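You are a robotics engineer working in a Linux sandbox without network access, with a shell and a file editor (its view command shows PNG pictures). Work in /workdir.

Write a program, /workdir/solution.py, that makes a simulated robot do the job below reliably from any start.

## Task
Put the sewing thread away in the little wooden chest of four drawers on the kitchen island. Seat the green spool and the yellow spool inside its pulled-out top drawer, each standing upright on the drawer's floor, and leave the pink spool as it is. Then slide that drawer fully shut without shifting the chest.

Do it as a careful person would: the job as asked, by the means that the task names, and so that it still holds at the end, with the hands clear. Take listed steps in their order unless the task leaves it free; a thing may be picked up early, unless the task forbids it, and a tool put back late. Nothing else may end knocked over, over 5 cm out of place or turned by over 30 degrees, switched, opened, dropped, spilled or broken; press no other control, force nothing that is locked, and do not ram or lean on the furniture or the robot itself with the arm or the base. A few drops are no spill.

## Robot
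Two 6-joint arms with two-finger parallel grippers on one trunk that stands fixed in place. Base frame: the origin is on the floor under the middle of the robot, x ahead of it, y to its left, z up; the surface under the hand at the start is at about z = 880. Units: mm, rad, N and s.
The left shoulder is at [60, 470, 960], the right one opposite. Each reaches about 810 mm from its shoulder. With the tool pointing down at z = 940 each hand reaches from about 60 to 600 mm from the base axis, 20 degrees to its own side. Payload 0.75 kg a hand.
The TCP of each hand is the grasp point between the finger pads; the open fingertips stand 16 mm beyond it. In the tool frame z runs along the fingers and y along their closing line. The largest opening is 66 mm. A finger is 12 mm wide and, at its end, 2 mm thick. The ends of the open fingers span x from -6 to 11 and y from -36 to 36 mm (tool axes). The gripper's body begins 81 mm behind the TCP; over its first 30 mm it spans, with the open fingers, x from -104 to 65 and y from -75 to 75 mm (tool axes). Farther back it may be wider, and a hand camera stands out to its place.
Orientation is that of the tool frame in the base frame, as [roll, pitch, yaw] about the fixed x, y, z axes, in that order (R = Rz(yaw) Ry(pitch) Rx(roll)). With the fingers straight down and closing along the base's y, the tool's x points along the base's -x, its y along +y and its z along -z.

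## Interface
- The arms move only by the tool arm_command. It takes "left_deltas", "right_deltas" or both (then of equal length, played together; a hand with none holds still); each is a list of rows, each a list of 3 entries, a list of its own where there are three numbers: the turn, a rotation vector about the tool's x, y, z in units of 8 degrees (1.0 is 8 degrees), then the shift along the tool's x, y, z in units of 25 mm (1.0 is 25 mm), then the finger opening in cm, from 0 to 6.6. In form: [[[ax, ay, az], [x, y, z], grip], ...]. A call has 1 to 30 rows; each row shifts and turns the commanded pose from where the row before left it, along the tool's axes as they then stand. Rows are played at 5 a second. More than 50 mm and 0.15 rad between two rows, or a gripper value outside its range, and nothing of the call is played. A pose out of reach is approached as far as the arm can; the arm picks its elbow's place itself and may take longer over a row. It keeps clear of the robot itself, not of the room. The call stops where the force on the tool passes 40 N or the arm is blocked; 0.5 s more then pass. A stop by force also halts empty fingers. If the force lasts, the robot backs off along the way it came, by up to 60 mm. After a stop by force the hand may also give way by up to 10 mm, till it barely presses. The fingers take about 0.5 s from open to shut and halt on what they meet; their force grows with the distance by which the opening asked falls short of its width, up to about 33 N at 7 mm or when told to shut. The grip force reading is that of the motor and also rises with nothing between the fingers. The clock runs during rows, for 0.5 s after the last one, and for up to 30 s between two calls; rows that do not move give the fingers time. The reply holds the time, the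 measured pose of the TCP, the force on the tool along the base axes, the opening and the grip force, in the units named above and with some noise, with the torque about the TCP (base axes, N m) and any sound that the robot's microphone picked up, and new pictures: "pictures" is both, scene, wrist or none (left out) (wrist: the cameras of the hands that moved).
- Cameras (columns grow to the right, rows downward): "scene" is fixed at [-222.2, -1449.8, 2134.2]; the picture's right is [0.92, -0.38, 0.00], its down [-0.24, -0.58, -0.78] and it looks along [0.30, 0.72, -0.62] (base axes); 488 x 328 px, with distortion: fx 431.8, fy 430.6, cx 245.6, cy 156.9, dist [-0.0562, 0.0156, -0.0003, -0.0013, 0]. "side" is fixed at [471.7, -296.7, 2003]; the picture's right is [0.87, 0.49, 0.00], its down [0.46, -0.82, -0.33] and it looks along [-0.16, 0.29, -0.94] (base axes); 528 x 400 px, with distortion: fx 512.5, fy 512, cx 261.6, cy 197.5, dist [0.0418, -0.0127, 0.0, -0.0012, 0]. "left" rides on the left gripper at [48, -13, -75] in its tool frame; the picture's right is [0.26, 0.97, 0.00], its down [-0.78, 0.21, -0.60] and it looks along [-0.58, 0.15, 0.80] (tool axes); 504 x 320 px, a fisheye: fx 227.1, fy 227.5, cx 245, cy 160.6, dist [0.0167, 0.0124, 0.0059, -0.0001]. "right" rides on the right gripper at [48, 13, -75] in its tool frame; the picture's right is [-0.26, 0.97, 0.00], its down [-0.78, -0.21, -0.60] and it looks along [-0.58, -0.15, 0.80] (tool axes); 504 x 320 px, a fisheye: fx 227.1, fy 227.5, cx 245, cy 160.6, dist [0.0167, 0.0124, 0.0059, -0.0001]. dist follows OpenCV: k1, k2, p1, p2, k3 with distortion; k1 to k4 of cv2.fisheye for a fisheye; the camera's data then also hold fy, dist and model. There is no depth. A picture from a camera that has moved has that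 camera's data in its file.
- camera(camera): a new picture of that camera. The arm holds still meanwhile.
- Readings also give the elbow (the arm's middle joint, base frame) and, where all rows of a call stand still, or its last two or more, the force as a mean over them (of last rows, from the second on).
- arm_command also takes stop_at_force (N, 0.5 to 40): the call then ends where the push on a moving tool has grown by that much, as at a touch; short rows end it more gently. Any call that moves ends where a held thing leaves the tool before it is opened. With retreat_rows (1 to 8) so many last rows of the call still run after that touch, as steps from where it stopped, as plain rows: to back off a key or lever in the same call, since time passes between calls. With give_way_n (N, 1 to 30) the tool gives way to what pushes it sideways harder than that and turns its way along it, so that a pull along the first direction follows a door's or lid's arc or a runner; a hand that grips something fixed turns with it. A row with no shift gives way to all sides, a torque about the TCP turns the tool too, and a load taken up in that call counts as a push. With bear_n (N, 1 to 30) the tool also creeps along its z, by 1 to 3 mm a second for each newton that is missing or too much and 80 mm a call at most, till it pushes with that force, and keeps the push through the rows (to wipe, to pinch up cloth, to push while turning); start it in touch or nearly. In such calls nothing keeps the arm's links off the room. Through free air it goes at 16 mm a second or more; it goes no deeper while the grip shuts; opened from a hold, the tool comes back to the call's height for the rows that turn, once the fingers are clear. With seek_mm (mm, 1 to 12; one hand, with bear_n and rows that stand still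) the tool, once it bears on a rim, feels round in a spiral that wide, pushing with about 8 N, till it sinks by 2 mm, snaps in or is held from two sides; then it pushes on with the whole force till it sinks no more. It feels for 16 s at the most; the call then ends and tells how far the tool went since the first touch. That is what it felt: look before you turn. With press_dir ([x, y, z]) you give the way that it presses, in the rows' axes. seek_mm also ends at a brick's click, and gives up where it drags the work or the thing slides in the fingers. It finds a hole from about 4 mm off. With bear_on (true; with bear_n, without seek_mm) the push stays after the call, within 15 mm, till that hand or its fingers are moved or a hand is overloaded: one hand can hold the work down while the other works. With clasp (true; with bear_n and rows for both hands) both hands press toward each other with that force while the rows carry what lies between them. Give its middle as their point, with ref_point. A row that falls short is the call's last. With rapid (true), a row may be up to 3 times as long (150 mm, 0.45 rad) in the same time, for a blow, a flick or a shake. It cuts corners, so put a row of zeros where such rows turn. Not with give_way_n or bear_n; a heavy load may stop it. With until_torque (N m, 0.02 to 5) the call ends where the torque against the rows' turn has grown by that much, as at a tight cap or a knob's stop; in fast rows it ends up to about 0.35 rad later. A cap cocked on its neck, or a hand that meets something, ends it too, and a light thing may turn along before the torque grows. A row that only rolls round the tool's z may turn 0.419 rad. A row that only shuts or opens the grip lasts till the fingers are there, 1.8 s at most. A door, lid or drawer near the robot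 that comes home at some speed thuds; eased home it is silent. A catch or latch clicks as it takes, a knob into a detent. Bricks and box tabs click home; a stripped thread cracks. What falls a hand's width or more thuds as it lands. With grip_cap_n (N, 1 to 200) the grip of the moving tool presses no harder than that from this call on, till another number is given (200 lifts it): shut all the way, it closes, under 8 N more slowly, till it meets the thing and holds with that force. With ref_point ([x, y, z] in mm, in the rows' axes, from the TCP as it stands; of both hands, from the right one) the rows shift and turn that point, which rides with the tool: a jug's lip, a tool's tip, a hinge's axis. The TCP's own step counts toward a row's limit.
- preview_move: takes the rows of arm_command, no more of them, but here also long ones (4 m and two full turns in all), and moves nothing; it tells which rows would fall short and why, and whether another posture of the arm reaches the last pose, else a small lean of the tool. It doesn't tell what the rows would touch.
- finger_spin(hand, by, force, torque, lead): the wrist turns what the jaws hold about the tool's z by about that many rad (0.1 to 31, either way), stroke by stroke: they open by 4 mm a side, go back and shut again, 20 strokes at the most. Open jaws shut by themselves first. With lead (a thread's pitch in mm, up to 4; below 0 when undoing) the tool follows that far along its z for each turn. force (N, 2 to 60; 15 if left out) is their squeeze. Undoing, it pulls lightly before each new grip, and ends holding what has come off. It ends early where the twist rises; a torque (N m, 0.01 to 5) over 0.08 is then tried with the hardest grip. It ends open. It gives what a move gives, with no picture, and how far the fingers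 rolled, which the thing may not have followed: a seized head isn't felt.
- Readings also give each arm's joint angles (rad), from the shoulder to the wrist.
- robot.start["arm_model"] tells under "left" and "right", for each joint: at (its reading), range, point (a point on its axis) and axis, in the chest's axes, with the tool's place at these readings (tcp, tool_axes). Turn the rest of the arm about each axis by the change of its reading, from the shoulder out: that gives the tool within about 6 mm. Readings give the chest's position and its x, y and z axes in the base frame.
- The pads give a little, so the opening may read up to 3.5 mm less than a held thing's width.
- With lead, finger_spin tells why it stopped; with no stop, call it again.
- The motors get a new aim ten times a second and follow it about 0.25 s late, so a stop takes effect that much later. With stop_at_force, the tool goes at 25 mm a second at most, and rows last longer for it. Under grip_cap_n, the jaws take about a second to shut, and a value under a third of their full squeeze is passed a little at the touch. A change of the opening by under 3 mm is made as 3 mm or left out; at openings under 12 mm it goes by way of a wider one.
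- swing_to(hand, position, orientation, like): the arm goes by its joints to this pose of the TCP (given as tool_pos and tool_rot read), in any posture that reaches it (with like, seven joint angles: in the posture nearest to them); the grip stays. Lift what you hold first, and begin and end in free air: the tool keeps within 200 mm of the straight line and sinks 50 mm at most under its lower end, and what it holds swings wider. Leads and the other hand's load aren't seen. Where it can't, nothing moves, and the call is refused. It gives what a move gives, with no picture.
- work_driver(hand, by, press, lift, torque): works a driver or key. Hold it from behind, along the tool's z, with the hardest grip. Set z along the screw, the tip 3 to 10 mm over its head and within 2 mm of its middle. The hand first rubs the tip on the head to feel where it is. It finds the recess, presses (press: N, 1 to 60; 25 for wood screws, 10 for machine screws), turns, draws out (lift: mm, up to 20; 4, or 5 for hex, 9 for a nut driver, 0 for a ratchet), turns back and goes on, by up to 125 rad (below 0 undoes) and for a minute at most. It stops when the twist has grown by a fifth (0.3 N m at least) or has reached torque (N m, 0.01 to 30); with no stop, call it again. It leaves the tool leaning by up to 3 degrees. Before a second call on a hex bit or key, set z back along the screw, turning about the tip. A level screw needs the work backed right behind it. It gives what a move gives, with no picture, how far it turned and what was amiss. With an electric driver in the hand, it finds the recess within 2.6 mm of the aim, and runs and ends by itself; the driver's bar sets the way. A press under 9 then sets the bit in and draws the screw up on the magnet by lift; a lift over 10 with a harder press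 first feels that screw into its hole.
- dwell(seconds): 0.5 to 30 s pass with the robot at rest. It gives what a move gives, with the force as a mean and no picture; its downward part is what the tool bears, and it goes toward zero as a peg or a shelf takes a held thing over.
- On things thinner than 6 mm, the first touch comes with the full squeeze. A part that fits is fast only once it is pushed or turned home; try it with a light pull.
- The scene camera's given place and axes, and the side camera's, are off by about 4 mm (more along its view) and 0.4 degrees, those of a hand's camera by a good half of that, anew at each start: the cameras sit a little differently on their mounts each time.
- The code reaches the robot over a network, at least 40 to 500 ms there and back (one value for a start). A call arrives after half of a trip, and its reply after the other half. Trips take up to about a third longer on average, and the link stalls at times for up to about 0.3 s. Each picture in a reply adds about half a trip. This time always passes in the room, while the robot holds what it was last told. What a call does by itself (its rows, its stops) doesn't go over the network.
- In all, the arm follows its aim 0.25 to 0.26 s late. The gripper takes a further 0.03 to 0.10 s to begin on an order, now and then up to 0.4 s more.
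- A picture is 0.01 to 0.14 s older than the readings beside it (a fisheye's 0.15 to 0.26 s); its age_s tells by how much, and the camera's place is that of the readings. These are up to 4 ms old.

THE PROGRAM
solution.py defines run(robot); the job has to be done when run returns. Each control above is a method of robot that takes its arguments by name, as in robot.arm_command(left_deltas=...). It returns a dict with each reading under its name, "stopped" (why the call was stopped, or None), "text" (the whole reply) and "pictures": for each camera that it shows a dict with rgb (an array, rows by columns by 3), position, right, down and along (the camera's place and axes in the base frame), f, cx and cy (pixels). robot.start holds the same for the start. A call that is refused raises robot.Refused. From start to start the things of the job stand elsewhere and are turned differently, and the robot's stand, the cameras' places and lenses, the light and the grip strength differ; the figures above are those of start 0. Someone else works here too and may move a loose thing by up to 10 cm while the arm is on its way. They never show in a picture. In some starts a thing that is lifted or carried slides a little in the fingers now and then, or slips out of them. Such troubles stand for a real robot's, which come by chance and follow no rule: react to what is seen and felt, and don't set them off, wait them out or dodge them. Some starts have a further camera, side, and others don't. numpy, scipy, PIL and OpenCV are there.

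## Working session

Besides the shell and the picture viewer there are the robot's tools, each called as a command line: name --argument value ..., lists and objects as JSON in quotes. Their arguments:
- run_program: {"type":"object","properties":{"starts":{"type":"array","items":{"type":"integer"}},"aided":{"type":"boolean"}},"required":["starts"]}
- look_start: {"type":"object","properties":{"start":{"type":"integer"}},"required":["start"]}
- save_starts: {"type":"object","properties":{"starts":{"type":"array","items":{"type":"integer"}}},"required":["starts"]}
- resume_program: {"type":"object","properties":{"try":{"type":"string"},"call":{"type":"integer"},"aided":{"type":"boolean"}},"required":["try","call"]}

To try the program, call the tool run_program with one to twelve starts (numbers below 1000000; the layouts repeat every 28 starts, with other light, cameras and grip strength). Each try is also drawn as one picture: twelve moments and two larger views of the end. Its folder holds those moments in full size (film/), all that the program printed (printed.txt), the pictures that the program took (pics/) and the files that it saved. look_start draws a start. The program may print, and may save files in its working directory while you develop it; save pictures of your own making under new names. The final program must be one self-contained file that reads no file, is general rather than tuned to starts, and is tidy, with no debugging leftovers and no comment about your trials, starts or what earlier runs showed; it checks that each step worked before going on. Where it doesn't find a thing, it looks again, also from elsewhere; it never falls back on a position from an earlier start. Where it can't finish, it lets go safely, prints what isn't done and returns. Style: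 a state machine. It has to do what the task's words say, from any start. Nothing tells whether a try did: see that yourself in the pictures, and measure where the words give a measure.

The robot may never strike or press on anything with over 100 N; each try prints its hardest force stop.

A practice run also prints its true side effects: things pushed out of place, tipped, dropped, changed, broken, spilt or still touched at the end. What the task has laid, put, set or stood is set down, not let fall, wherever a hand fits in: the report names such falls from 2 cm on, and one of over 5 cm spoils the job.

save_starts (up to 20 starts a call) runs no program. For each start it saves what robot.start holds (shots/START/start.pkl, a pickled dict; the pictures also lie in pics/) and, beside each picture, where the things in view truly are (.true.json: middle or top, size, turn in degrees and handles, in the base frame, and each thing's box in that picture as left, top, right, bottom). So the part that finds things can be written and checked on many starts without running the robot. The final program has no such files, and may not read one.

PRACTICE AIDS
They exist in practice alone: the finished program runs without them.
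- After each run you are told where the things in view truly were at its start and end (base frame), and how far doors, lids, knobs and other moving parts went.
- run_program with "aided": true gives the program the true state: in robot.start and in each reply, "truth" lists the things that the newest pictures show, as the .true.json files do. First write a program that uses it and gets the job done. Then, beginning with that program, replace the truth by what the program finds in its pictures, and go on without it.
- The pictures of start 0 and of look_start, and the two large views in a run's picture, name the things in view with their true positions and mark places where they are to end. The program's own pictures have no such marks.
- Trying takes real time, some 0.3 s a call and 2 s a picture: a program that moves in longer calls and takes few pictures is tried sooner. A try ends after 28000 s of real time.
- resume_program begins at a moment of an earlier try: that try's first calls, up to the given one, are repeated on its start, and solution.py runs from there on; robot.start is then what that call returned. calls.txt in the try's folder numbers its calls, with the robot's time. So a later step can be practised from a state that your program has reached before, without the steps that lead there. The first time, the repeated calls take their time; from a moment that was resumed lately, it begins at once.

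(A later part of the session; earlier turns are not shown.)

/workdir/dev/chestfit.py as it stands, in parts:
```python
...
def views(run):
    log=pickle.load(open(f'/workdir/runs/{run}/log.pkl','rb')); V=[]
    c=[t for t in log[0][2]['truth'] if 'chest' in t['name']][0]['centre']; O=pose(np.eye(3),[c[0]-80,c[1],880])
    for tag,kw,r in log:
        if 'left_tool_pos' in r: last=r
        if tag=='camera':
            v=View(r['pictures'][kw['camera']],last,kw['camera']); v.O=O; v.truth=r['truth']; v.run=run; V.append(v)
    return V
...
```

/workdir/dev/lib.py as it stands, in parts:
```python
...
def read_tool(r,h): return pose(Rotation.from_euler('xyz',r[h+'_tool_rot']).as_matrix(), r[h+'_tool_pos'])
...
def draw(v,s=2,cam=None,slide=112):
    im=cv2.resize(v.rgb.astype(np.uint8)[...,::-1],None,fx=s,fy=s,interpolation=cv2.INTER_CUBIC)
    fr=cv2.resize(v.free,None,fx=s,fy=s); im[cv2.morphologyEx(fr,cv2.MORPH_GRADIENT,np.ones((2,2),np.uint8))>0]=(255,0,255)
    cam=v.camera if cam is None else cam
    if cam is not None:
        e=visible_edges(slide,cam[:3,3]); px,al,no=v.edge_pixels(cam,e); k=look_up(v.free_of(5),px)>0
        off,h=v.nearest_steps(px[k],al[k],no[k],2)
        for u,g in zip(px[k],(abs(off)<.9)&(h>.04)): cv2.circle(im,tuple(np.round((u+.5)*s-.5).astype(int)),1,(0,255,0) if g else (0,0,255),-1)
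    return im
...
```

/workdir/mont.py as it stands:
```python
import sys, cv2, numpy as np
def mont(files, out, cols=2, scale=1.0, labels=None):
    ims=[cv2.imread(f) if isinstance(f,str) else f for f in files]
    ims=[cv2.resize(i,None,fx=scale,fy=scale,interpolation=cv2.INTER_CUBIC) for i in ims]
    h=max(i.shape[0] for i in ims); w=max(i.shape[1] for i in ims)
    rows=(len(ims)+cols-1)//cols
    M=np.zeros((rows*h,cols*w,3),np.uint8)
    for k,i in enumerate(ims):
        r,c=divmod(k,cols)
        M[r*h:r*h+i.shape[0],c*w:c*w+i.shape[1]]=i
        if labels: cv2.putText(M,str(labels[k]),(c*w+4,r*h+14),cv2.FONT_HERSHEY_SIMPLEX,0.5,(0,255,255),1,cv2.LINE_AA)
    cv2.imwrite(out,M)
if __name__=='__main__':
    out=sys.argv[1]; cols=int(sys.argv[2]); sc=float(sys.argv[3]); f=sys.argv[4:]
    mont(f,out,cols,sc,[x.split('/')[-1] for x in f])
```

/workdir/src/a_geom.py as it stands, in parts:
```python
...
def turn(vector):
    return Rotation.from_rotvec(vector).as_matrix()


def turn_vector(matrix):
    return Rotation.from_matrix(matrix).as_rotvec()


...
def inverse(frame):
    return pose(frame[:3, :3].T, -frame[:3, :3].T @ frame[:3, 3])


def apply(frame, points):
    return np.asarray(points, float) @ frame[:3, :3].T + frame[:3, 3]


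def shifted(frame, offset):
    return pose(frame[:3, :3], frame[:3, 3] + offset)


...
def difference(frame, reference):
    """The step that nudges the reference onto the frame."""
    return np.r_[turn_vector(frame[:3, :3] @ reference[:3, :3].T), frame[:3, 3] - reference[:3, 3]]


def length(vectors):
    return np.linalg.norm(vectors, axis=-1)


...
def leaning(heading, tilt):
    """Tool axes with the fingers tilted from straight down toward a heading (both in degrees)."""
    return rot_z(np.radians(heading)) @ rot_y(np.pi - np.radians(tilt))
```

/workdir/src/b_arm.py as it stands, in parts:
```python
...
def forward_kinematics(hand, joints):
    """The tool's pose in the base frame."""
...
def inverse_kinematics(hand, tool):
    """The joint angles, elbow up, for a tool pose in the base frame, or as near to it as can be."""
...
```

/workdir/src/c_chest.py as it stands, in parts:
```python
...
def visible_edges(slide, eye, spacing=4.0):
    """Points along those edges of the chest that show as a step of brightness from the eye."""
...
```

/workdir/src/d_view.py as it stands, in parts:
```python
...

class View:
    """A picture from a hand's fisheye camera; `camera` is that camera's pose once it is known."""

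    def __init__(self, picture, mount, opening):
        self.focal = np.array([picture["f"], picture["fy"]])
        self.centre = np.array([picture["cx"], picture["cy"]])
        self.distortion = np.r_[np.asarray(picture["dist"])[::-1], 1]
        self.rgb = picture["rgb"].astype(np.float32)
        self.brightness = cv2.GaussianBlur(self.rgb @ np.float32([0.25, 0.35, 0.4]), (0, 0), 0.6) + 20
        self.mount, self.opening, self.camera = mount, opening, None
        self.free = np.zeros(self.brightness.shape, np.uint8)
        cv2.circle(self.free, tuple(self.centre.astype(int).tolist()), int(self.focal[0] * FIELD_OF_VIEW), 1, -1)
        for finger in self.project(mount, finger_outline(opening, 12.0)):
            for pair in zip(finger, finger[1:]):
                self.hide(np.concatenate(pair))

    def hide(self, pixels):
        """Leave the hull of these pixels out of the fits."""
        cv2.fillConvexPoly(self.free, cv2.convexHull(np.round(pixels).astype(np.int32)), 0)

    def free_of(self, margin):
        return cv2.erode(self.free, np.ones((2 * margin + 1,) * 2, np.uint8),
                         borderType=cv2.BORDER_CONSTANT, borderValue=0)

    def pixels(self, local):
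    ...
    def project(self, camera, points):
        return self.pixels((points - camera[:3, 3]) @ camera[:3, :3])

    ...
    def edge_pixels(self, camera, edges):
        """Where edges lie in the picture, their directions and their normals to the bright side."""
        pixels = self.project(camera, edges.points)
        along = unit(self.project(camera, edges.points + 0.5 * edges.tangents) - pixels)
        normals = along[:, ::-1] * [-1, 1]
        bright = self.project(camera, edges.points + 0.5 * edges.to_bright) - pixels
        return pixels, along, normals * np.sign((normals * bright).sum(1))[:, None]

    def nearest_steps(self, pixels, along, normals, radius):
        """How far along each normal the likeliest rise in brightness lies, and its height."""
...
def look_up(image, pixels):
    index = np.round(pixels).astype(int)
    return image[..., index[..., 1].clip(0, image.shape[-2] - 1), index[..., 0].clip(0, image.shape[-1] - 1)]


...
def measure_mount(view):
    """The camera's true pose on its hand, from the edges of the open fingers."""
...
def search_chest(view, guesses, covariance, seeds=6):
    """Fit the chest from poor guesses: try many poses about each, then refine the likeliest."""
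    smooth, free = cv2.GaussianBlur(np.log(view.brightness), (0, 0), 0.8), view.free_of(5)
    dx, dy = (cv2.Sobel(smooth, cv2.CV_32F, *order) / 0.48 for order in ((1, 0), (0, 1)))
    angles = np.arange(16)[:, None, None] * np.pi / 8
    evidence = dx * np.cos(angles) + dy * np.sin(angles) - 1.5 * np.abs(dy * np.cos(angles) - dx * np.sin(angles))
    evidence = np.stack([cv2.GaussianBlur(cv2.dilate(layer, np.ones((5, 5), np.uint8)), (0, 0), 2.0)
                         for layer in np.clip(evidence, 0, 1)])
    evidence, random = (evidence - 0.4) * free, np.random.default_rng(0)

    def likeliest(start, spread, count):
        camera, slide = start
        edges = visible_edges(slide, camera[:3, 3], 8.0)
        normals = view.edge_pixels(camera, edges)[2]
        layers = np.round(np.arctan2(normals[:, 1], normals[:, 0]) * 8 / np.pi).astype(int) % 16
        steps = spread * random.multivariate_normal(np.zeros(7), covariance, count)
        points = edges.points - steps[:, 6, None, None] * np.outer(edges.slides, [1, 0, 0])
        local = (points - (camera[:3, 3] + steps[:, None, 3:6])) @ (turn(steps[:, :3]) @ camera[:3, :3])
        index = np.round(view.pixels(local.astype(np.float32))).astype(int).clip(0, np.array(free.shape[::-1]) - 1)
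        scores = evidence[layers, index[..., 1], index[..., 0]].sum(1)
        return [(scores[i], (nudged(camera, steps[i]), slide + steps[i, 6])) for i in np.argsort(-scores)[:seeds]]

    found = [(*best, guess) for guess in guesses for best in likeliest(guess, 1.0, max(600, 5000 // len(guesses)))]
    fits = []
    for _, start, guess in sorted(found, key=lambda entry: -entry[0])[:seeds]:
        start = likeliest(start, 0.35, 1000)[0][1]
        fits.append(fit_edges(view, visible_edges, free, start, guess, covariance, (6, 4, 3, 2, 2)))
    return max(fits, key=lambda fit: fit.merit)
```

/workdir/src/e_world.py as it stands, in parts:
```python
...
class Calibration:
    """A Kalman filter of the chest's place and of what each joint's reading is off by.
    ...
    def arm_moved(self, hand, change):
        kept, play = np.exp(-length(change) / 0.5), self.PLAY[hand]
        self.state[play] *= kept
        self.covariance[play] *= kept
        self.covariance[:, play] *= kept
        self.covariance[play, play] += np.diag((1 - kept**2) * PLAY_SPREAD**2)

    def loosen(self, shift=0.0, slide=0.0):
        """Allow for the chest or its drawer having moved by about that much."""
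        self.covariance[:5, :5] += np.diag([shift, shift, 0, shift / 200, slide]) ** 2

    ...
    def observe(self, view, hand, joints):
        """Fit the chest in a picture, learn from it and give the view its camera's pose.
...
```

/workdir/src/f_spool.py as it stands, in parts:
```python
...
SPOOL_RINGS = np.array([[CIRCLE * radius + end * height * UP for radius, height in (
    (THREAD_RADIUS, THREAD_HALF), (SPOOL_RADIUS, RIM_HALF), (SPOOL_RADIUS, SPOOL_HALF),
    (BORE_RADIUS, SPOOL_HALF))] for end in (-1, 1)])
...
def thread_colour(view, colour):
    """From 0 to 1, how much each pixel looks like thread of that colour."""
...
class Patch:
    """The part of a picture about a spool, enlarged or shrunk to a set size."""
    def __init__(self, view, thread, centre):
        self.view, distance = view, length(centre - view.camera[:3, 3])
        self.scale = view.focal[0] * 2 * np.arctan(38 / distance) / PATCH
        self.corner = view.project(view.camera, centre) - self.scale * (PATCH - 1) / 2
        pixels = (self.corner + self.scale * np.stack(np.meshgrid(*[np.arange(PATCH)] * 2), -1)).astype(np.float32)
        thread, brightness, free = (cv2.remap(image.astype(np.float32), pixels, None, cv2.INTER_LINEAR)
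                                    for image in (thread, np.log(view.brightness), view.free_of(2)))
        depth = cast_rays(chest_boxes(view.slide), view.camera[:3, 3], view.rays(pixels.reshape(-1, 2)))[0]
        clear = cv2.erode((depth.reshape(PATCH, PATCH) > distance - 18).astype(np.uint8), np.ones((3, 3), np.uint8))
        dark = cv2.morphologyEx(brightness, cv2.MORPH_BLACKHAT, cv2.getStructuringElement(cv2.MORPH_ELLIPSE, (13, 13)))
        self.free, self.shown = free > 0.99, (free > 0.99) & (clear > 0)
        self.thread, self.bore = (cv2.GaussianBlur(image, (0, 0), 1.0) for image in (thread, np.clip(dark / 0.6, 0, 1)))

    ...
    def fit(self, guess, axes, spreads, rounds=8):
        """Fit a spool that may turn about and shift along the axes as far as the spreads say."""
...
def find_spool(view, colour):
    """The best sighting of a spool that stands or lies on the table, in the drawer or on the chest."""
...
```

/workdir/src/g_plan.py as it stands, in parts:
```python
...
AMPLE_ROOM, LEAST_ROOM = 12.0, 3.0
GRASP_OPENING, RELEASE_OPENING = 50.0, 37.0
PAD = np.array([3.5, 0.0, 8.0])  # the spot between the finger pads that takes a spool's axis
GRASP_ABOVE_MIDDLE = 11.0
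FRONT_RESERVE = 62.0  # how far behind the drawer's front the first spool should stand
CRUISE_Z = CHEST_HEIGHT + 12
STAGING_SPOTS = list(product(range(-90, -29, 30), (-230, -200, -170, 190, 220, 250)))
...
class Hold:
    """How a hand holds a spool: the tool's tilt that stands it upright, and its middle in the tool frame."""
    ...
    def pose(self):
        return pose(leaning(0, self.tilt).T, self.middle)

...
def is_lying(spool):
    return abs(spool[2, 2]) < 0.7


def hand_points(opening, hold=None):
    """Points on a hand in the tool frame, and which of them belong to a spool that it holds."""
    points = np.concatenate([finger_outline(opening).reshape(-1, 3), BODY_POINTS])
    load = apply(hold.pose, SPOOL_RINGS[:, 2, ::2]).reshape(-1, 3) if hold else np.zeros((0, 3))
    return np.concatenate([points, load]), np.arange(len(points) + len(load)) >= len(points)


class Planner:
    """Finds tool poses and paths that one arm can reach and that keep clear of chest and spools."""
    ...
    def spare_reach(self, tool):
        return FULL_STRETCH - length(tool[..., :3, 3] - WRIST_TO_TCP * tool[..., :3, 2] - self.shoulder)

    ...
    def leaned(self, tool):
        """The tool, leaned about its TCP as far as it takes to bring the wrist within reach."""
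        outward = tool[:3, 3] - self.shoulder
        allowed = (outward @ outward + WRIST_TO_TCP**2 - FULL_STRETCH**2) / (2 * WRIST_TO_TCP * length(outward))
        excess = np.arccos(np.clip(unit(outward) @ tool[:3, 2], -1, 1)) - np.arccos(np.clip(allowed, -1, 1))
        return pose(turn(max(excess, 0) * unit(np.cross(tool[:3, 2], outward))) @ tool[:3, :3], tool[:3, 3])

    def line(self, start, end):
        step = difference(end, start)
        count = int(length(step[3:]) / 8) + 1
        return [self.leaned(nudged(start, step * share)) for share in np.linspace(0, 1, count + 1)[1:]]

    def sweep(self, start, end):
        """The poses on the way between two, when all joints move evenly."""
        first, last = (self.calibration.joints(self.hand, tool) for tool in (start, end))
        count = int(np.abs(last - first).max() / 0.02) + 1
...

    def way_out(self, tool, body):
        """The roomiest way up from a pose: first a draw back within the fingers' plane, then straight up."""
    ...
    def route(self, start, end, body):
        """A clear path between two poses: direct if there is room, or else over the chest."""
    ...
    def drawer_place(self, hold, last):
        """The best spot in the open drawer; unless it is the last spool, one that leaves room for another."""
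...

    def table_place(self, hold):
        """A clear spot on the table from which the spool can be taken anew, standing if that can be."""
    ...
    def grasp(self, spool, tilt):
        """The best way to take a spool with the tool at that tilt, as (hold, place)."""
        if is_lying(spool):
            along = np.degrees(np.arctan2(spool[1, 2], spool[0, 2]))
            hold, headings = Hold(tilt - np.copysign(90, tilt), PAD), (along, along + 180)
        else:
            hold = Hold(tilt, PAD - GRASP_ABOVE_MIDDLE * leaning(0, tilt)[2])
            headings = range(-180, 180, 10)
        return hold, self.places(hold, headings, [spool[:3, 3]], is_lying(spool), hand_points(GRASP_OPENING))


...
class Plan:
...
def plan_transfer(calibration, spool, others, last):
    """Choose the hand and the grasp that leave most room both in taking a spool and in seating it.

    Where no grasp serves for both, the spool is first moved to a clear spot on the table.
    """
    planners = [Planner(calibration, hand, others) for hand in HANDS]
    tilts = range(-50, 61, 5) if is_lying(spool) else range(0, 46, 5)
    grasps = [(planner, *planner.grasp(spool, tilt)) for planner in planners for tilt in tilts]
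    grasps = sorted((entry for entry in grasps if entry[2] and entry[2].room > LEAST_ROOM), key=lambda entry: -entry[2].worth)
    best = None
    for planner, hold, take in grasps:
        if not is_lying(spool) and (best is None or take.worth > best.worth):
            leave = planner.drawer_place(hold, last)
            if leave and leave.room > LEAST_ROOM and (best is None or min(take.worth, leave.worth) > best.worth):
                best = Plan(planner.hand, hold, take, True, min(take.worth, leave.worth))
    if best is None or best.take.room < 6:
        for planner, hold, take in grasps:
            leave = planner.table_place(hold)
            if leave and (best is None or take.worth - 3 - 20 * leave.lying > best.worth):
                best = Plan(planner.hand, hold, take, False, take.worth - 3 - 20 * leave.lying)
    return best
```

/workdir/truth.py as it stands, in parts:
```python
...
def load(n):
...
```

```bash
cd /workdir && python3 - <<'E'
f='src/g_plan.py'
s=open(f).read()
s=s[:s.index("    planners = [Planner(calibration, hand, others)")]+'''    planners = [Planner(calibration, hand, others) for hand in HANDS]
    seats = {}
    for planner, tilt in product(planners, STANDING_TILTS):
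        place = planner.drawer_place(standing_hold(tilt), last)
        if place and place.room > LEAST_ROOM:
            seats[planner.hand, tilt] = place.worth
    plans = []
    for planner, tilt in product(planners, LYING_TILTS if is_lying(spool) else STANDING_TILTS):
        hold, take = planner.grasp(spool, tilt)
        if not seats or not take or take.room < LEAST_ROOM:
            continue
        across = 3.0 * ((spool[1, 3] > 0) != (planner.hand == "left"))
        if not is_lying(spool) and (planner.hand, tilt) in seats:
            seat = seats[planner.hand, tilt]
            plans.append(Plan(planner.hand, hold, take, True, min(take.worth, seat) + 0.1 * (take.worth + seat) - across))
        staging = planner.table_place(hold)
        if staging:
            seat = max(seats.values())
            worth = min(take.worth, seat) + 0.1 * (take.worth + seat) - across
            plans.append(Plan(planner.hand, hold, take, False, worth - DETOUR_COST - 20 * staging.lying))
    return max(plans, key=lambda plan: plan.worth, default=None)
'''
s=s.replace('''            hold = Hold(tilt, PAD - GRASP_ABOVE_MIDDLE * leaning(0, tilt)[2])
            headings = range(-180, 180, 10)
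''','''            hold, headings = standing_hold(tilt), range(-180, 180, 10)
''')
s=s.replace('''def hand_points(''','''def standing_hold(tilt):
    return Hold(tilt, PAD - GRASP_ABOVE_MIDDLE * leaning(0, tilt)[2])


def hand_points(''')
s=s.replace("CRUISE_Z =","STANDING_TILTS, LYING_TILTS = range(0, 46, 5), range(-50, 61, 5)\nDETOUR_COST = 3.0  # the room that is worth setting a spool down and taking it anew\nCRUISE_Z =")
open(f,'w').write(s)
E
cat > src/h_rig.py <<'E'
# ---------------------------------------------------------------------------------- moving the arms

JOINT_SLACK = np.array([0.002, 0.012, 0.006, 0.0005, 0.003, 0.002])  # the command's lead over a moving joint
FAST, STEADY, SLOW = 24.0, 12.0, 5.0  # mm a row
ROWS_A_CALL = 30


class Stopped(Exception):
    """A move ended early."""


def reported_tool(reply, hand):
    return pose(Rotation.from_euler("xyz", reply[f"{hand}_tool_rot"]).as_matrix(), reply[f"{hand}_tool_pos"])


def reported_camera(picture):
    return pose(np.c_[picture["right"], picture["down"], picture["along"]], picture["position"])


class Arm:
    """One arm: its readings, its camera, and moves to true poses in the chest's frame."""

    def __init__(self, robot, calibration, hand):
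        self.robot, self.calibration, self.hand = robot, calibration, hand
        tool = reported_tool(robot.start, hand)
        self.joints, self.lead = inverse_kinematics(hand, tool), np.zeros(6)
        self.opening = self.grip = min(robot.start[f"{hand}_opening"], FULLY_OPEN)
        self.mount, self.mount_known = inverse(tool) @ reported_camera(robot.start["pictures"][hand]), False

    @property
    def tool(self):
        return self.calibration.tool(self.hand, self.joints)

    def command(self, rows, **options):
        reply = self.robot.arm_command(**{f"{self.hand}_deltas": rows}, pictures="none", **options)
        joints = inverse_kinematics(self.hand, reported_tool(reply, self.hand))
        self.calibration.arm_moved(self.hand, joints - self.joints)
        self.joints, self.opening = joints, reply[f"{self.hand}_opening"]
        if reply["stopped"]:
            raise Stopped(reply["stopped"])

    def set_grip(self, *openings):
        self.grip = openings[-1]
        self.command([[[0, 0, 0], [0, 0, 0], opening / 10] for opening in openings])

    def follow(self, path, pace):
        """Go along a path of tool poses. The command leads each joint by what its friction takes."""
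        path = [self.tool, *path]
        steps = np.array([difference(b, a) for a, b in zip(path, path[1:])])
        marks = np.r_[0, np.cumsum(np.maximum(length(steps[:, 3:]), 220 * length(steps[:, :3])))]
        count = int(marks[-1] / pace) + 1
        joints = np.array([self.calibration.joints(self.hand, tool) for tool in path])
        stations = np.stack([np.interp(np.linspace(0, marks[-1], count + 1)[1:], marks, joint) for joint in joints.T], 1)
        for part in np.array_split(stations, -(-count // ROWS_A_CALL)):
            rows, here, aim = [], self.joints, forward_kinematics(self.hand, self.joints + self.lead)
            for station in part:
                self.lead, here = np.clip(self.lead + 10 * (station - here), -JOINT_SLACK, JOINT_SLACK), station
                previous, aim = aim, forward_kinematics(self.hand, station + self.lead)
                step = inverse(previous) @ aim
                rows.append([(turn_vector(step[:3, :3]) / np.radians(8)).tolist(), (step[:3, 3] / 25).tolist(), self.grip / 10])
            self.command(rows)
            self.lead = np.clip(self.lead + here - self.joints, -JOINT_SLACK, JOINT_SLACK)

    def settle(self, target, tolerance=1.2, tries=3):
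        """Correct the last millimetres."""
        for _ in range(tries):
            if length(difference(target, self.tool)[3:]) > tolerance:
                self.follow([target], SLOW)

    def look(self, held=None):
        """Take a picture and fit the chest in it, leaving out a held spool's part of it."""
        picture = self.robot.camera(camera=self.hand)["pictures"][self.hand]
        if not self.mount_known and self.opening > FULLY_OPEN - 2:
            mount = measure_mount(View(picture, self.mount, self.opening))
            self.mount, self.mount_known = (self.mount, False) if mount is None else (mount, True)
        view = View(picture, self.mount, self.opening, held)
        view.chest_seen = self.calibration.observe(view, self.hand, self.joints)
        return view
E
python3 - <<'E'
def sub(f,a,b):
    s=open(f).read(); assert s.count(a)==1,(f,a,s.count(a)); open(f,'w').write(s.replace(a,b))
f='/workdir/src/d_view.py'
sub(f,"mount, opening):","mount, opening, held=None):")
sub(f,"""                self.hide(np.concatenate(pair))

    def hide(self, pixels):
        \"\"\"Leave the hull of these pixels out of the fits.\"\"\"
        cv2.fillConvexPoly(self.free, cv2.convexHull(np.round(pixels).astype(np.int32)), 0)

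    def free_of(self, margin):
        return cv2.erode(self.free, np.ones((2 * margin + 1,) * 2, np.uint8),
                         borderType=cv2.BORDER_CONSTANT, borderValue=0)
""","""                blank(self.free, np.concatenate(pair))
        self.backdrop = shrunk(self.free, 5)
        if held is not None:
            blank(self.backdrop, self.project(mount, apply(held, 1.2 * SPOOL_RINGS)))
""")
sub(f,"class View:",'''def blank(mask, pixels):
    cv2.fillConvexPoly(mask, cv2.convexHull(np.round(pixels).reshape(-1, 2).astype(np.int32)), 0)


def shrunk(mask, margin):
    return cv2.erode(mask, np.ones((2 * margin + 1,) * 2, np.uint8), borderType=cv2.BORDER_CONSTANT, borderValue=0)


class View:''')
sub(f,"view.free_of(5)","view.backdrop")
sub('/workdir/src/e_world.py',"view.free_of(5)","view.backdrop")
sub('/workdir/src/f_spool.py',"view.free_of(2)","shrunk(view.free, 2)")
sub('/workdir/dev/lib.py',"v.free_of(5)","v.backdrop")
E
cat > dev/exp1.py <<'E'
def run(robot):
    C=Calibration(); A={h:Arm(robot,C,h) for h in HANDS}; L,R=A['left'],A['right']; robot.arms=A; spools={}
    C.state[:2]=450,0
    def go(arm,T,hold=None,pace=FAST,others=None):
        P=Planner(C,arm.hand,spools.values()); arm.follow(P.route(arm.tool,T,hand_points(arm.opening,hold)),pace); rep('go',arm,T)
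    def rep(tag,arm,T):
        d=difference(arm.tool,T); print(tag,arm.hand,np.degrees(d[:3]).round(1),d[3:].round(1))
    def see(arm,held=None):
        v=arm.look(held); robot.note(v,arm)
        return v
    PARK={'left':pose(leaning(-20,10),[-190,340,250]),'right':pose(leaning(20,10),[-190,-340,250])}
    go(R,pose(leaning(30,10),[-170,-250,230]))
    go(L,pose(leaning(-25,8),[-150,110,260]))
    for arm in (L,R):
        v=see(arm)
        for col in ('green','yellow','pink'):
            s=find_spool(v,col)
            if s: print(col,s.pose[:3,3],s.pose[:3,2],s.overlap); spools[col]=s.pose
    spools['pink']=pose(np.eye(3),[1,58,101])
    go(L,PARK['left']); go(R,pose(leaning(40,10),[-130,-170,190])); v=see(R); s=find_spool(v,'green'); spools['green']=s.pose if s else spools['green']
    for col in ('green','yellow'):
        for attempt in range(3):
            sp=spools.pop(col); plan=plan_transfer(C,sp,spools.values(),col=='yellow'); arm=A[plan.hand]; hold=plan.hold; print(col,plan)
            P=Planner(C,arm.hand,spools.values()); T=hold.tool(plan.take.heading,sp[:3,3]); arm.grip=GRASP_OPENING
            leg=P.way_out(T,hand_points(GRASP_OPENING))[0]
            go(arm,leg[-1]); v=see(arm); s=find_spool(v,col); print('standoff',s.pose[:3,3],s.overlap,s.misfit); robot.note_spool(v,s.pose); spools[col]=s.pose
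            if length(s.pose[:3,3]-sp[:3,3])<10: break
        sp=spools.pop(col); T=hold.tool(plan.take.heading,sp[:3,3]); leg=P.way_out(T,hand_points(GRASP_OPENING))[0]
        arm.follow(leg[::-1]+[T],SLOW*1.6); rep('down',arm,T); arm.settle(T); rep('settled',arm,T)
        v=see(arm); s=find_spool(v,col); print('at grasp',s.pose[:3,3],s.overlap,s.misfit); robot.note_spool(v,s.pose)
        arm.set_grip(40,34,29,24,18); print('opening',arm.opening)
        v=see(arm,hold.pose); robot.note_spool(v,arm.tool@hold.pose)
        place=P.drawer_place(hold,col=='yellow'); print(place); T=hold.tool(place.heading,place.centre); body=hand_points(arm.opening,hold)
        leg=P.way_out(T,body)[0]; top=P.leaned(shifted(T,55*UP))
        go(arm,top,hold,STEADY); print('opening',arm.opening); v=see(arm,hold.pose)
        pa=Patch(v,thread_colour(v,col),apply(arm.tool,hold.middle)); s=pa.fit(arm.tool@hold.pose,arm.tool[:3,:3],[.03,.3,0,6,1,6]); H=inverse(arm.tool)@s.pose
        print('in hand',H[:3,3]-hold.middle,np.degrees(np.arctan2(-H[0,2],-H[2,2]))-hold.tilt,s.overlap,s.misfit); robot.note_spool(v,s.pose)
        mid=P.leaned(shifted(T,20*UP)); arm.settle(top); rep('top',arm,top); arm.follow(P.line(top,mid),SLOW); rep('mid',arm,mid); v=see(arm,hold.pose); robot.note_spool(v,arm.tool@hold.pose)
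        arm.follow(P.line(arm.tool,T),SLOW*.7); rep('placed',arm,T); v=see(arm,hold.pose); robot.note_spool(v,arm.tool@hold.pose)
        arm.set_grip(27,32,RELEASE_OPENING); v=see(arm); robot.note_spool(v,arm.tool@hold.pose)
        legs=P.way_out(arm.tool,hand_points(RELEASE_OPENING)); arm.follow(legs[0],SLOW); arm.grip=66; arm.follow(legs[1],STEADY)
        v=see(arm); s=find_spool(v,col); print('after',s and (s.pose[:3,3],s.pose[:3,2],s.overlap,s.misfit)); spools[col]=pose(np.eye(3),place.centre)
        go(arm,PARK[arm.hand])
    go(R,pose(leaning(65,20),[-100,-140,150])); see(R)
    L.grip=44; push=lambda slide:pose(leaning(0,45),np.array([-slide-FRONT_BOARD,DRAWER_Y,100])-leaning(0,45)@[0,0,16])
    go(L,push(125)); see(L); L.settle(push(122))
    for sl in (110,100,60,25,12,6,3,0,-3,-6):
        C.loosen(0,30); L.follow(Planner(C,'left',[]).line(L.tool,push(sl)),SLOW); rep('push %d'%sl,L,push(sl)); C.state[4]=min(112,max(0,sl)); v=see(R); print('   ',robot.last['left_ft_force'],robot.last['text'].split('\n')[-1][:100])
    L.follow([push(40)],SLOW); see(R); see(L)
E
cat > dev/hook.py <<'E'
# development wrapper: logs every call and draws what was fitted
import pickle, time as _time
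np.set_printoptions(precision=1, suppress=True, linewidth=170)
class _Logged:
    def __init__(s,robot): s.robot=robot; s.start=robot.start; s.Refused=robot.Refused; s.log=[('start',{},robot.start)]; s.ims=[]; s.last=robot.start; s.views=[]
    def __getattr__(s,name):
        f=getattr(s.robot,name)
        def call(**kw):
            r=f(**kw); s.log.append((name,kw,r))
            if 'left_tool_pos' in r: s.last=r
            if r.get('truth'): s.truth=r['truth']
            if r.get('stopped'): print('STOP',len(s.log)-1,r['stopped'])
            if 'sound' in r.get('text',''): print('SOUND',len(s.log)-1,[l for l in r['text'].split('\n') if 'sound' in l])
            return r
        return call
    def note(s,v,arm):
        im=cv2.resize(v.rgb.astype(np.uint8)[...,::-1],None,fx=2,fy=2,interpolation=cv2.INTER_CUBIC)
        fr=cv2.resize(v.backdrop,None,fx=2,fy=2); im[cv2.morphologyEx(fr,cv2.MORPH_GRADIENT,np.ones((2,2),np.uint8))>0]=(255,0,255)
        e=visible_edges(v.slide,v.camera[:3,3]); px,al,no=v.edge_pixels(v.camera,e); k=look_up(v.backdrop,px)>0
        if k.any():
            off,h=v.nearest_steps(px[k],al[k],no[k],2)
            for u,g in zip(px[k],(abs(off)<.9)&(h>.04)): cv2.circle(im,tuple(np.round(u*2+.5).astype(int)),2,(0,255,0) if g else (0,0,255),-1)
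        cv2.putText(im,'%d c%d'%(len(s.ims),len(s.log)-1),(8,34),0,1.1,(0,255,255),2)
        tr=''
        t=s.log[-1][2].get('truth')
        if t:
            c=[x for x in s.start['truth'] if 'sewing chest' in x['name']][0]['centre']; o=np.array([c[0]-80,c[1],880])
            tr=' '.join('%s%s'%((np.array(x['centre'])-o).astype(int).tolist(),'t%d'%x['tilt'] if x['tilt'] else '') for x in t if 'spool' in x['name'] and 'centre' in x).replace(', ',',')+''.join(' slide %.1f'%x['now'] for x in t if x['name']=='thread drawer' and 'now' in x and x['now']<111.5)+''.join(' chest %s'%(np.array(x['centre'])-c) for x in t if 'sewing chest' in x['name'] and np.any(np.array(x['centre'])!=c))
        print('  view %d c%d %s %s %d/%d slide %.1f'%(len(s.ims),len(s.log)-1,arm.hand[0],'ok' if v.chest_seen else 'NO',v.fit.matched,v.fit.expected,v.fit.slide),difference(v.fit.camera,v.camera)[3:],tr)
        v.im=im; s.ims.append(im); s.views.append(dict(call=len(s.log)-1,hand=arm.hand,mount=v.mount,camera=v.camera,slide=v.slide,opening=v.opening))
    def note_spool(s,v,P,col=(255,0,0)):
        for ring in (v.project(v.camera,apply(P,SPOOL_RINGS[:,[2,3]]))).reshape(-1,24,2):
            cv2.polylines(v.im,[np.round((ring*2+.5)*16).astype(np.int32)],True,col,1,cv2.LINE_AA,4)
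_run=run
def run(robot):
    L=_Logged(robot); globals()['DEV']=L
    try: _run(L)
    finally:
        for _,_,r in L.log:
            for k in ('scene','side'): r.get('pictures',{}).pop(k,None)
        pickle.dump((L.log,L.views),open('log.pkl','wb'))
        for i,im in enumerate(L.ims): cv2.imwrite('fit%02d.jpg'%i,im)
E
cat > build.py <<'E'
import sys,glob
parts=[f for f in sorted(glob.glob('/workdir/src/*.py'))]
extra=sys.argv[1:]
if any('exp' in e for e in extra): parts=[p for p in parts if '_job' not in p]
open('/workdir/solution.py','w').write('\n\n'.join(open(f).read() for f in parts+['/workdir/dev/'+e+'.py' for e in extra]))
E
python3 build.py exp1 hook; python3 -c "import solution"
```

```text
(no output)
```

run_program --starts '[11]' --aided true

```text
start 11: the program crashed; ended at 72 s after 34 calls; force stops 0; side effects: none; picture: runs/006_start11/film.png
truly, at the start (base frame, mm): thread spool middle [331.0, -281.0, 901.0], turned 100.0 degrees; thread drawer top [381.0, 50.0, 959.0], turned -90.0 degrees; thread spool middle [387.0, 235.0, 901.0], turned 30.0 degrees; thread drawer middle [357.0, 50.0, 976.0], slid to 112.0 (shut 0.0, open 112.0); thread spool middle [421.0, 58.0, 981.0], turned -180.0 degrees; buttons drawer middle [469.0, -50.0, 976.0], slid to 0.0 (shut 0.0, open 112.0); pegs drawer middle [469.0, 50.0, 911.0], slid to 0.0 (shut 0.0, open 112.0); coins drawer middle [469.0, -50.0, 911.0], slid to 0.0 (shut 0.0, open 112.0); little sewing chest middle [500.0, 0.0, 953.0], turned -90.0 degrees; ice dish middle [400.0, 400.0, 898.0], turned 90.0 degrees; seasoning top drawer middle [388.0, 220.0, 729.0], slid to 0.0 (shut 0.0, open 276.0); tableware top drawer middle [390.0, -220.0, 748.0], slid to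 0.0 (shut 0.0, open 276.0); mandarin half middle [680.0, 188.0, 902.0], turned 90.0 degrees; yuzu half middle [680.0, 132.0, 902.0], turned 90.0 degrees; small plate middle [680.0, 160.0, 891.0], turned 90.0 degrees; pickling cucumber middle [671.0, 299.0, 903.0], turned 90.0 degrees
truly, at the end (base frame, mm): thread spool middle [368.0, 55.0, 981.0], turned 130.0 degrees; thread drawer top [381.0, 50.0, 959.0], turned -90.0 degrees; thread spool middle [387.0, 235.0, 901.0], turned 30.0 degrees; thread drawer middle [357.0, 50.0, 976.0], slid to 112.0 (shut 0.0, open 112.0); ice dish middle [400.0, 400.0, 898.0], turned 90.0 degrees; thread spool middle [421.0, 58.0, 981.0], turned -180.0 degrees; pegs drawer middle [469.0, 50.0, 911.0], slid to 0.0 (shut 0.0, open 112.0); seasoning top drawer middle [388.0, 220.0, 729.0], slid to 0.0 (shut 0.0, open 276.0); little sewing chest middle [500.0, 0.0, 953.0], turned -90.0 degrees; pickling cucumber middle [671.0, 299.0, 903.0], turned 90.0 degrees; buttons drawer middle [469.0, -50.0, 976.0], slid to 0.0 (shut 0.0, open 112.0); mandarin half middle [680.0, 188.0, 902.0], turned 90.0 degrees; wooden board middle [670.0, 335.0, 886.0], turned 90.0 degrees; pickling cucumber middle [671.0, 344.0, 903.0], turned 82.0 degrees; small plate middle [680.0, 160.0, 891.0], turned 90.0 degrees; white radish piece middle [400.0, 550.0, 930.0], turned 90.0 degrees
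truly, parts that move: thread drawer slides from 0 (shut) to 112 (open) mm: 112 at the start, 112 to 112 on the way, 112 at the end; buttons drawer slides from 0 (shut) to 112 (open) mm: 0 at the start, 0 to 0 on the way, 0 at the end; pegs drawer slides from 0 (shut) to 112 (open) mm: 0 at the start, 0 to 0 on the way, 0 at the end; coins drawer slides from 0 (shut) to 112 (open) mm: 0 at the start, 0 to 0 on the way, 0 at the end; seasoning top drawer slides from 0 (shut) to 276 (open) mm: 0 at the start, 0 to 0 on the way, 0 at the end; tableware top drawer slides from 0 (shut) to 276 (open) mm: 0 at the start, 0 to 0 on the way, 0 at the end; vacuum pump slides from 0 (shut) to 34 (open) mm: -0 at the start, -0 to -0 on the way, -0 at the end; vacuum keeper lid turns from 0 (shut) to 100 (open) degrees: -0 at the start, -0 to -0 on the way, -0 at the end
9 -1.  -0.6] [-89,-281,21] [-33,235,21] [1,58,101]
standoff [ -88.9 -280.8   21.5] 0.9085535 0.10688259
down right [ 0.3 -0.1 -0.2] [ 1.3 -2.2 -0.2]
settled right [ 0.1 -0.  -0.1] [-0.9  0.6  0.4]
  view 4 c14 r ok 44/53 slide 111.7 [ 0.  -0.2 -0.3] [-89,-281,21] [-33,235,21] [1,58,101]
at grasp [ -89.2 -281.5   21.4] 0.9237136 0.08154903
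opening 24.8
  view 5 c16 r NO 0/0 slide 111.7 [0. 0. 0.] [-90,-279,22] [-33,235,21] [1,58,101]
Place(heading=60, centre=array([-48.7,  53.9, 101. ]), lying=False, room=np.float64(11.282549604557001), worth=np.float64(11.252587946443708))
go right [-0.5 -0.3  0.3] [-1.7  3.1 -0.7]
opening 24.8
  view 6 c19 r ok 140/214 slide 111.5 [0.  0.5 0.1] [-56,58,153]t4 [-33,235,21] [1,58,101]
in hand [ 0.8 -0.1 -0.6] -2.2432719726985866 0.9321448 0.0743949
top right [-0.6  0.3 -0. ] [ 1.7 -0.  -7.9]
mid right [ 1.  -0.8 -0.1] [-0.5 -1.6 11.8]
  view 7 c24 r ok 119/253 slide 111.8 [0.6 0.  0.3] [-50,53,133]t2 [-33,235,21] [1,58,101]
placed right [ 0.2 -0.2  0. ] [-0.1  1.   0.6]
  view 8 c26 r ok 104/220 slide 111.9 [ 0.9 -0.8  0.2] [-51,55,102] [-33,235,21] [1,58,101]
  view 9 c28 r ok 103/213 slide 112.4 [-1.8  1.2 -0.9] [-52,55,101] [-33,235,21] [1,58,101]
  view 10 c31 r ok 159/260 slide 112.6 [-1.7  0.3  0.2] [-52,55,101] [-33,235,21] [1,58,101]
after (array([-50.3,  55.9, 100.8]), array([0., 0., 1.]), np.float32(0.5840523), np.float32(0.43014622))
go right [ 2.3 -1.4  0. ] [-3.  -4.6  7.7]
yellow Plan(hand='left', hold=Hold(tilt=0, middle=array([ 3.5,  0. , 19. ])), take=Place(heading=-40, centre=array([-33.6, 234.3,  21.5]), lying=np.False_, room=np.float64(12.0), worth=np.float64(11.964197332858518)), to_drawer=True, worth=np.float64(9.944675998834285))
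go left [-0.1  0.2  0.2] [-0.4  1.1 -0.1]
  view 11 c34 l ok 46/46 slide 111.8 [ 0.3  0.6 -0.6] [-52,55,101] [-33,235,21] [1,58,101]
Traceback (most recent call last):
  File "solution.py", line 1009, in run
    try: _run(L)
         ~~~~^^^
  File "solution.py", line 947, in run
    go(arm,leg[-1]); v=see(arm); s=find_spool(v,col); print('standoff',s.pose[:3,3],s.overlap,s.misfit); robot.note_spool(v,s.pose); spools[col]=s.pose
                                                                       ^^^^^^
AttributeError: 'NoneType' object has no attribute 'pose'
```

```bash
cd /workdir && head -20 runs/006_start11/printed.txt; wc -l solution.py; python3 mont.py v/a.png 4 0.5 runs/006_start11/fit*.jpg; cat runs/006_start11/calls.txt | cut -c1-150 | head -8
```

```text
go right [ 0.3  0.3 -0.2] [-1.4  0.4  0.9]
go left [0.5 0.3 0.4] [-0.5  0.3 -3. ]
  view 0 c3 l ok 306/374 slide 112.1 [-1.4  0.1 -0.7] [-89,-281,21] [-33,235,21] [1,58,101]
yellow [-33.6 234.3  21.5] [0. 0. 1.] 0.77344847
  view 1 c4 r ok 188/278 slide 111.7 [ 1.4  1.3 -0.6] [-89,-281,21] [-33,235,21] [1,58,101]
green [ -89.  -280.1   21.5] [0. 0. 1.] 0.7456255
go left [-0.7 -0.5 -0.7] [0.6 0.3 1.3]
go right [-0.  -0.1 -0.1] [-0.3 -3.7 -0.3]
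  view 2 c7 r ok 323/479 slide 111.7 [ 1.4 -0.1  0.3] [-89,-281,21] [-33,235,21] [1,58,101]
green Plan(hand='right', hold=Hold(tilt=20, middle=array([ 7.3,  0. , 18.3])), take=Place(heading=30, centre=array([ -88.1, -280.6,   21.5]), lying=np.False_, room=np.float64(12.0), worth=np.float64(11.88479715800617)), to_drawer=True, worth=np.float64(13.567271075142752))
go right [0.2 0.1 0.6] [2.4 5.8 0.4]
  view 3 c9 r ok 70/79 slide 111.7 [-1.9 -1.  -0.6] [-89,-281,21] [-33,235,21] [1,58,101]
standoff [ -88.9 -280.8   21.5] 0.9085535 0.10688259
down right [ 0.3 -0.1 -0.2] [ 1.3 -2.2 -0.2]
settled right [ 0.1 -0.  -0.1] [-0.9  0.6  0.4]
  view 4 c14 r ok 44/53 slide 111.7 [ 0.  -0.2 -0.3] [-89,-281,21] [-33,235,21] [1,58,101]
at grasp [ -89.2 -281.5   21.4] 0.9237136 0.08154903
opening 24.8
  view 5 c16 r NO 0/0 slide 111.7 [0. 0. 0.] [-90,-279,22] [-33,235,21] [1,58,101]
Place(heading=60, centre=array([-48.7,  53.9, 101. ]), lying=False, room=np.float64(11.282549604557001), worth=np.float64(11.252587946443708))
1014 solution.py
1 2.1 s arm_command
2 3.9 s arm_command
3 4.1 s camera
4 9.5 s camera
5 13.7 s arm_command
6 15.3 s arm_command
7 15.6 s camera
8 20.7 s arm_command
```

View /workdir/v/a.png

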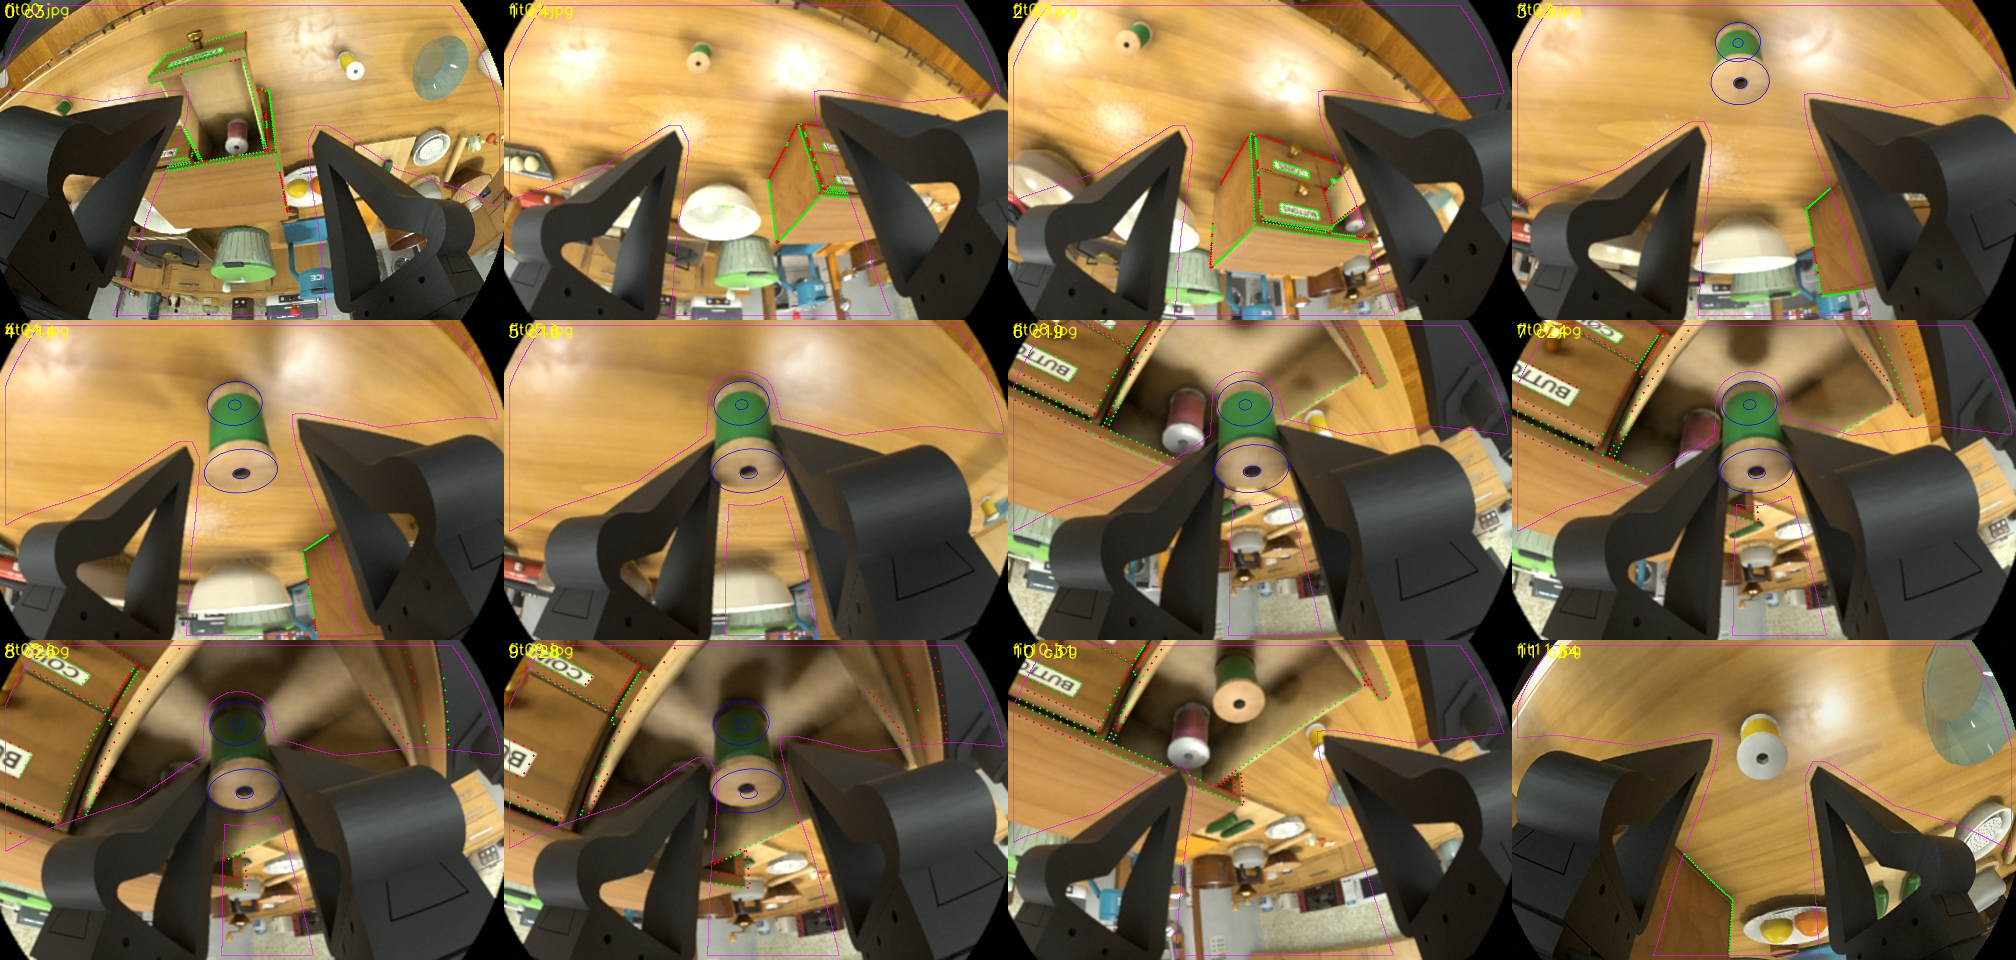

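```bash
cd /workdir/dev && cat > t19.py <<'E'
from lib import *
def track(run,h):
    log,_=pickle.load(open(f'/workdir/runs/{run}/log.pkl','rb')); T=read_tool(log[0][2],h); q=inverse_kinematics(h,T); qc=q; out=[]
    for i,(name,kw,r) in enumerate(log):
        if name=='arm_command' and h+'_deltas' in kw:
            seq=[qc]
            for w,d,g in kw[h+'_deltas']:
                T=T@pose(turn(np.radians(8)*np.array(w)),25*np.array(d)); seq.append(inverse_kinematics(h,T))
            q2=inverse_kinematics(h,read_tool(r,h)); out.append((i,np.array(seq),q,q2,r)); q=q2; qc=seq[-1]
    return out
if __name__=='__main__':
  np.set_printoptions(precision=0,suppress=True,linewidth=200)
  for i,seq,q,q2,r in track(sys.argv[1],sys.argv[2]):
    print(i,len(seq)-1,'dcmd',(seq[-1]-seq[0])[[0,1,2,4]]*1e3,'last',(seq[-1]-seq[-2])[[0,1,2,4]]*1e3,'dq',(q2-q)[[0,1,2,4]]*1e3,'lead',(seq[-1]-q2)*1e3,np.array(r[sys.argv[2]+'_ft_force']),'q',np.degrees(q2[:3]))
E
python3 t19.py 006_start11 right
```

```text
1 7 dcmd [-231. -497.  509. -200.] last [-34. -72.  75. -29.] dq [-228. -487.  502. -194.] lead [ -2. -10.   7.  -6.  -6.  -7.] [ 7. 10.  8.] q [ 47. -15.  97.]
6 4 dcmd [ 109.  244. -103.  -99.] last [ 26.  54. -22. -24.] dq [ 100.  212.  -79. -102.] lead [  6.  22. -17.  -5.  -2.  -2.] [ -7. -10.  -6.] q [53. -3. 92.]
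8 7 dcmd [-312. -193.  603. -607.] last [-44. -24.  85. -87.] dq [-301. -156.  575. -601.] lead [ -4. -15.  11. -11.  -9.   3.] [10.  9.  2.] q [ 35. -12. 125.]
10 6 dcmd [  -9.   77.   91. -138.] last [ -0.  14.  14. -28.] dq [ -18.   50.   97. -145.] lead [  5.  13.   6. -21.  -1.  17.] [1. 2. 7.] q [ 34.  -9. 131.]
11 1 dcmd [ 11.   3. -12.   8.] last [ 11.   3. -12.   8.] dq [ 8.  6. -1.  6.] lead [  8.  10.  -5. -13.   1.   9.] [-9. -7. -2.] q [ 35.  -9. 131.]
12 1 dcmd [  3. -24.  -4.   2.] last [  3. -24.  -4.   2.] dq [ 6. -0. -0.  0.] lead [  6. -14.  -8.  -7.   3.   3.] [  1.  -1. -10.] q [ 35.  -9. 131.]
13 1 dcmd [-4. -3. -3.  2.] last [-4. -3. -3.  2.] dq [ 1. -5. -2.  2.] lead [  1. -11. -10.  -7.   3.  -2.] [ 2.  2. -6.] q [ 35.  -9. 131.]
15 5 dcmd [0. 0. 0. 0.] last [0. 0. 0. 0.] dq [-3. -1. -1. -1.] lead [  5. -11.  -9. -21.   4.  17.] [ 1.  1. -2.] q [ 35.  -9. 130.]
17 23 dcmd [ 140.  194. -834.  621.] last [ 13.  33. -44.   7.] dq [ 136.  165. -827.  624.] lead [  8.  18. -16.  -8.   1.   1.] [-10. -10.  -9.] q [43.  1. 83.]
18 22 dcmd [ 282.  743. -972.  198.] last [ -0.  27. -18.  23.] dq [ 289.  754. -989.  203.] lead [ 1.  7.  1.  1. -4. -2.] [-13. -22. -10.] q [59. 44. 26.]
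20 2 dcmd [-14. -17.  31. -25.] last [ -7.  -9.  16. -13.] dq [-10.   8. -12.   6.] lead [ -3. -17.  44.  -0. -36.  -1.] [ -9. -15.  -6.] q [59. 44. 26.]
21 1 dcmd [ -5. -22.  39. -29.] last [ -5. -22.  39. -29.] dq [ -7. -10.  68. -55.] lead [ -1. -29.  15.  -3. -10.   2.] [14. 25. 10.] q [58. 44. 30.]
22 4 dcmd [  4. -16. -23.  23.] last [ 1. -4. -6.  6.] dq [ -0.  -6. -16.  19.] lead [  3. -39.   8.  -3.  -7.   5.] [ 6.  9. -3.] q [58. 43. 29.]
23 6 dcmd [ 1. 69. -7. 26.] last [-0.  9. -2.  4.] dq [ 3. 14. 15. 12.] lead [  1.  16. -14.   2.   7.  -1.] [-2. -5.  1.] q [58. 44. 30.]
25 10 dcmd [   2.  -42.  150. -104.] last [ 0. -0. 11. -8.] dq [   1.  -17.  135. -101.] lead [ 2. -9.  1.  3.  4. -1.] [6. 9. 4.] q [59. 43. 37.]
27 3 dcmd [0. 0. 0. 0.] last [0. 0. 0. 0.] dq [ -1.   1. -10.  11.] lead [  2. -10.  10.  -6.  -7.   0.] [ -9. -13.  -5.] q [59. 43. 37.]
29 8 dcmd [   0.    4. -135.   76.] last [ 0. -8.  2. -3.] dq [   1.   34. -138.   82.] lead [  1. -41.  14.  -2. -13.   3.] [12. 20.  4.] q [59. 45. 29.]
30 3 dcmd [ -3. -51.  11. -14.] last [ -0. -16.   2.  -7.] dq [ -0. -65.  33. -29.] lead [ -1. -27.  -8.  -0.   3.  -2.] [16. 27.  9.] q [59. 41. 31.]
32 19 dcmd [ -374. -1279.  1333.   213.] last [-21. -66.  70.  11.] dq [ -379. -1302.  1321.   208.] lead [ 4. -3.  5. -9.  9.  7.] [6. 7. 6.] q [ 37. -33. 106.]
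```

```bash
cd /workdir && cat > dev/exp2.py <<'E'
def run(robot):
    C=Calibration(); A={h:Arm(robot,C,h) for h in HANDS}; L,R=A['left'],A['right']; C.state[:2]=450,0
    def go(arm,T): arm.follow(Planner(C,arm.hand,[]).sweep(arm.tool,T),FAST)
    go(L,pose(leaning(-20,10),[-190,340,250]))
    def dwell(t):
        r=robot.dwell(seconds=t); R.joints=inverse_kinematics('right',reported_tool(r,'right'))
    for T in (pose(leaning(30,20),[-130,-250,150]),pose(leaning(55,30),[-130,-20,210]),pose(leaning(60,30),[-110,20,210])):
        go(R,T); print(Planner(C,'right',[]).spare_reach(T)); dwell(.5); dwell(2); dwell(5)
        Rt=T[:3,:3]
        for d,n in ((UP,4),(-Rt[:,0]*[1,1,0],1.5),(Rt[:,1],2)):
            for sgn in [-1]*7+[1]*14+[-1]*7:
                R.command([[[0,0,0],(Rt.T@d*n*sgn/25).tolist(),6.6]])
            dwell(3)
E
python3 build.py exp2 hook
```

```text
(no output)
```

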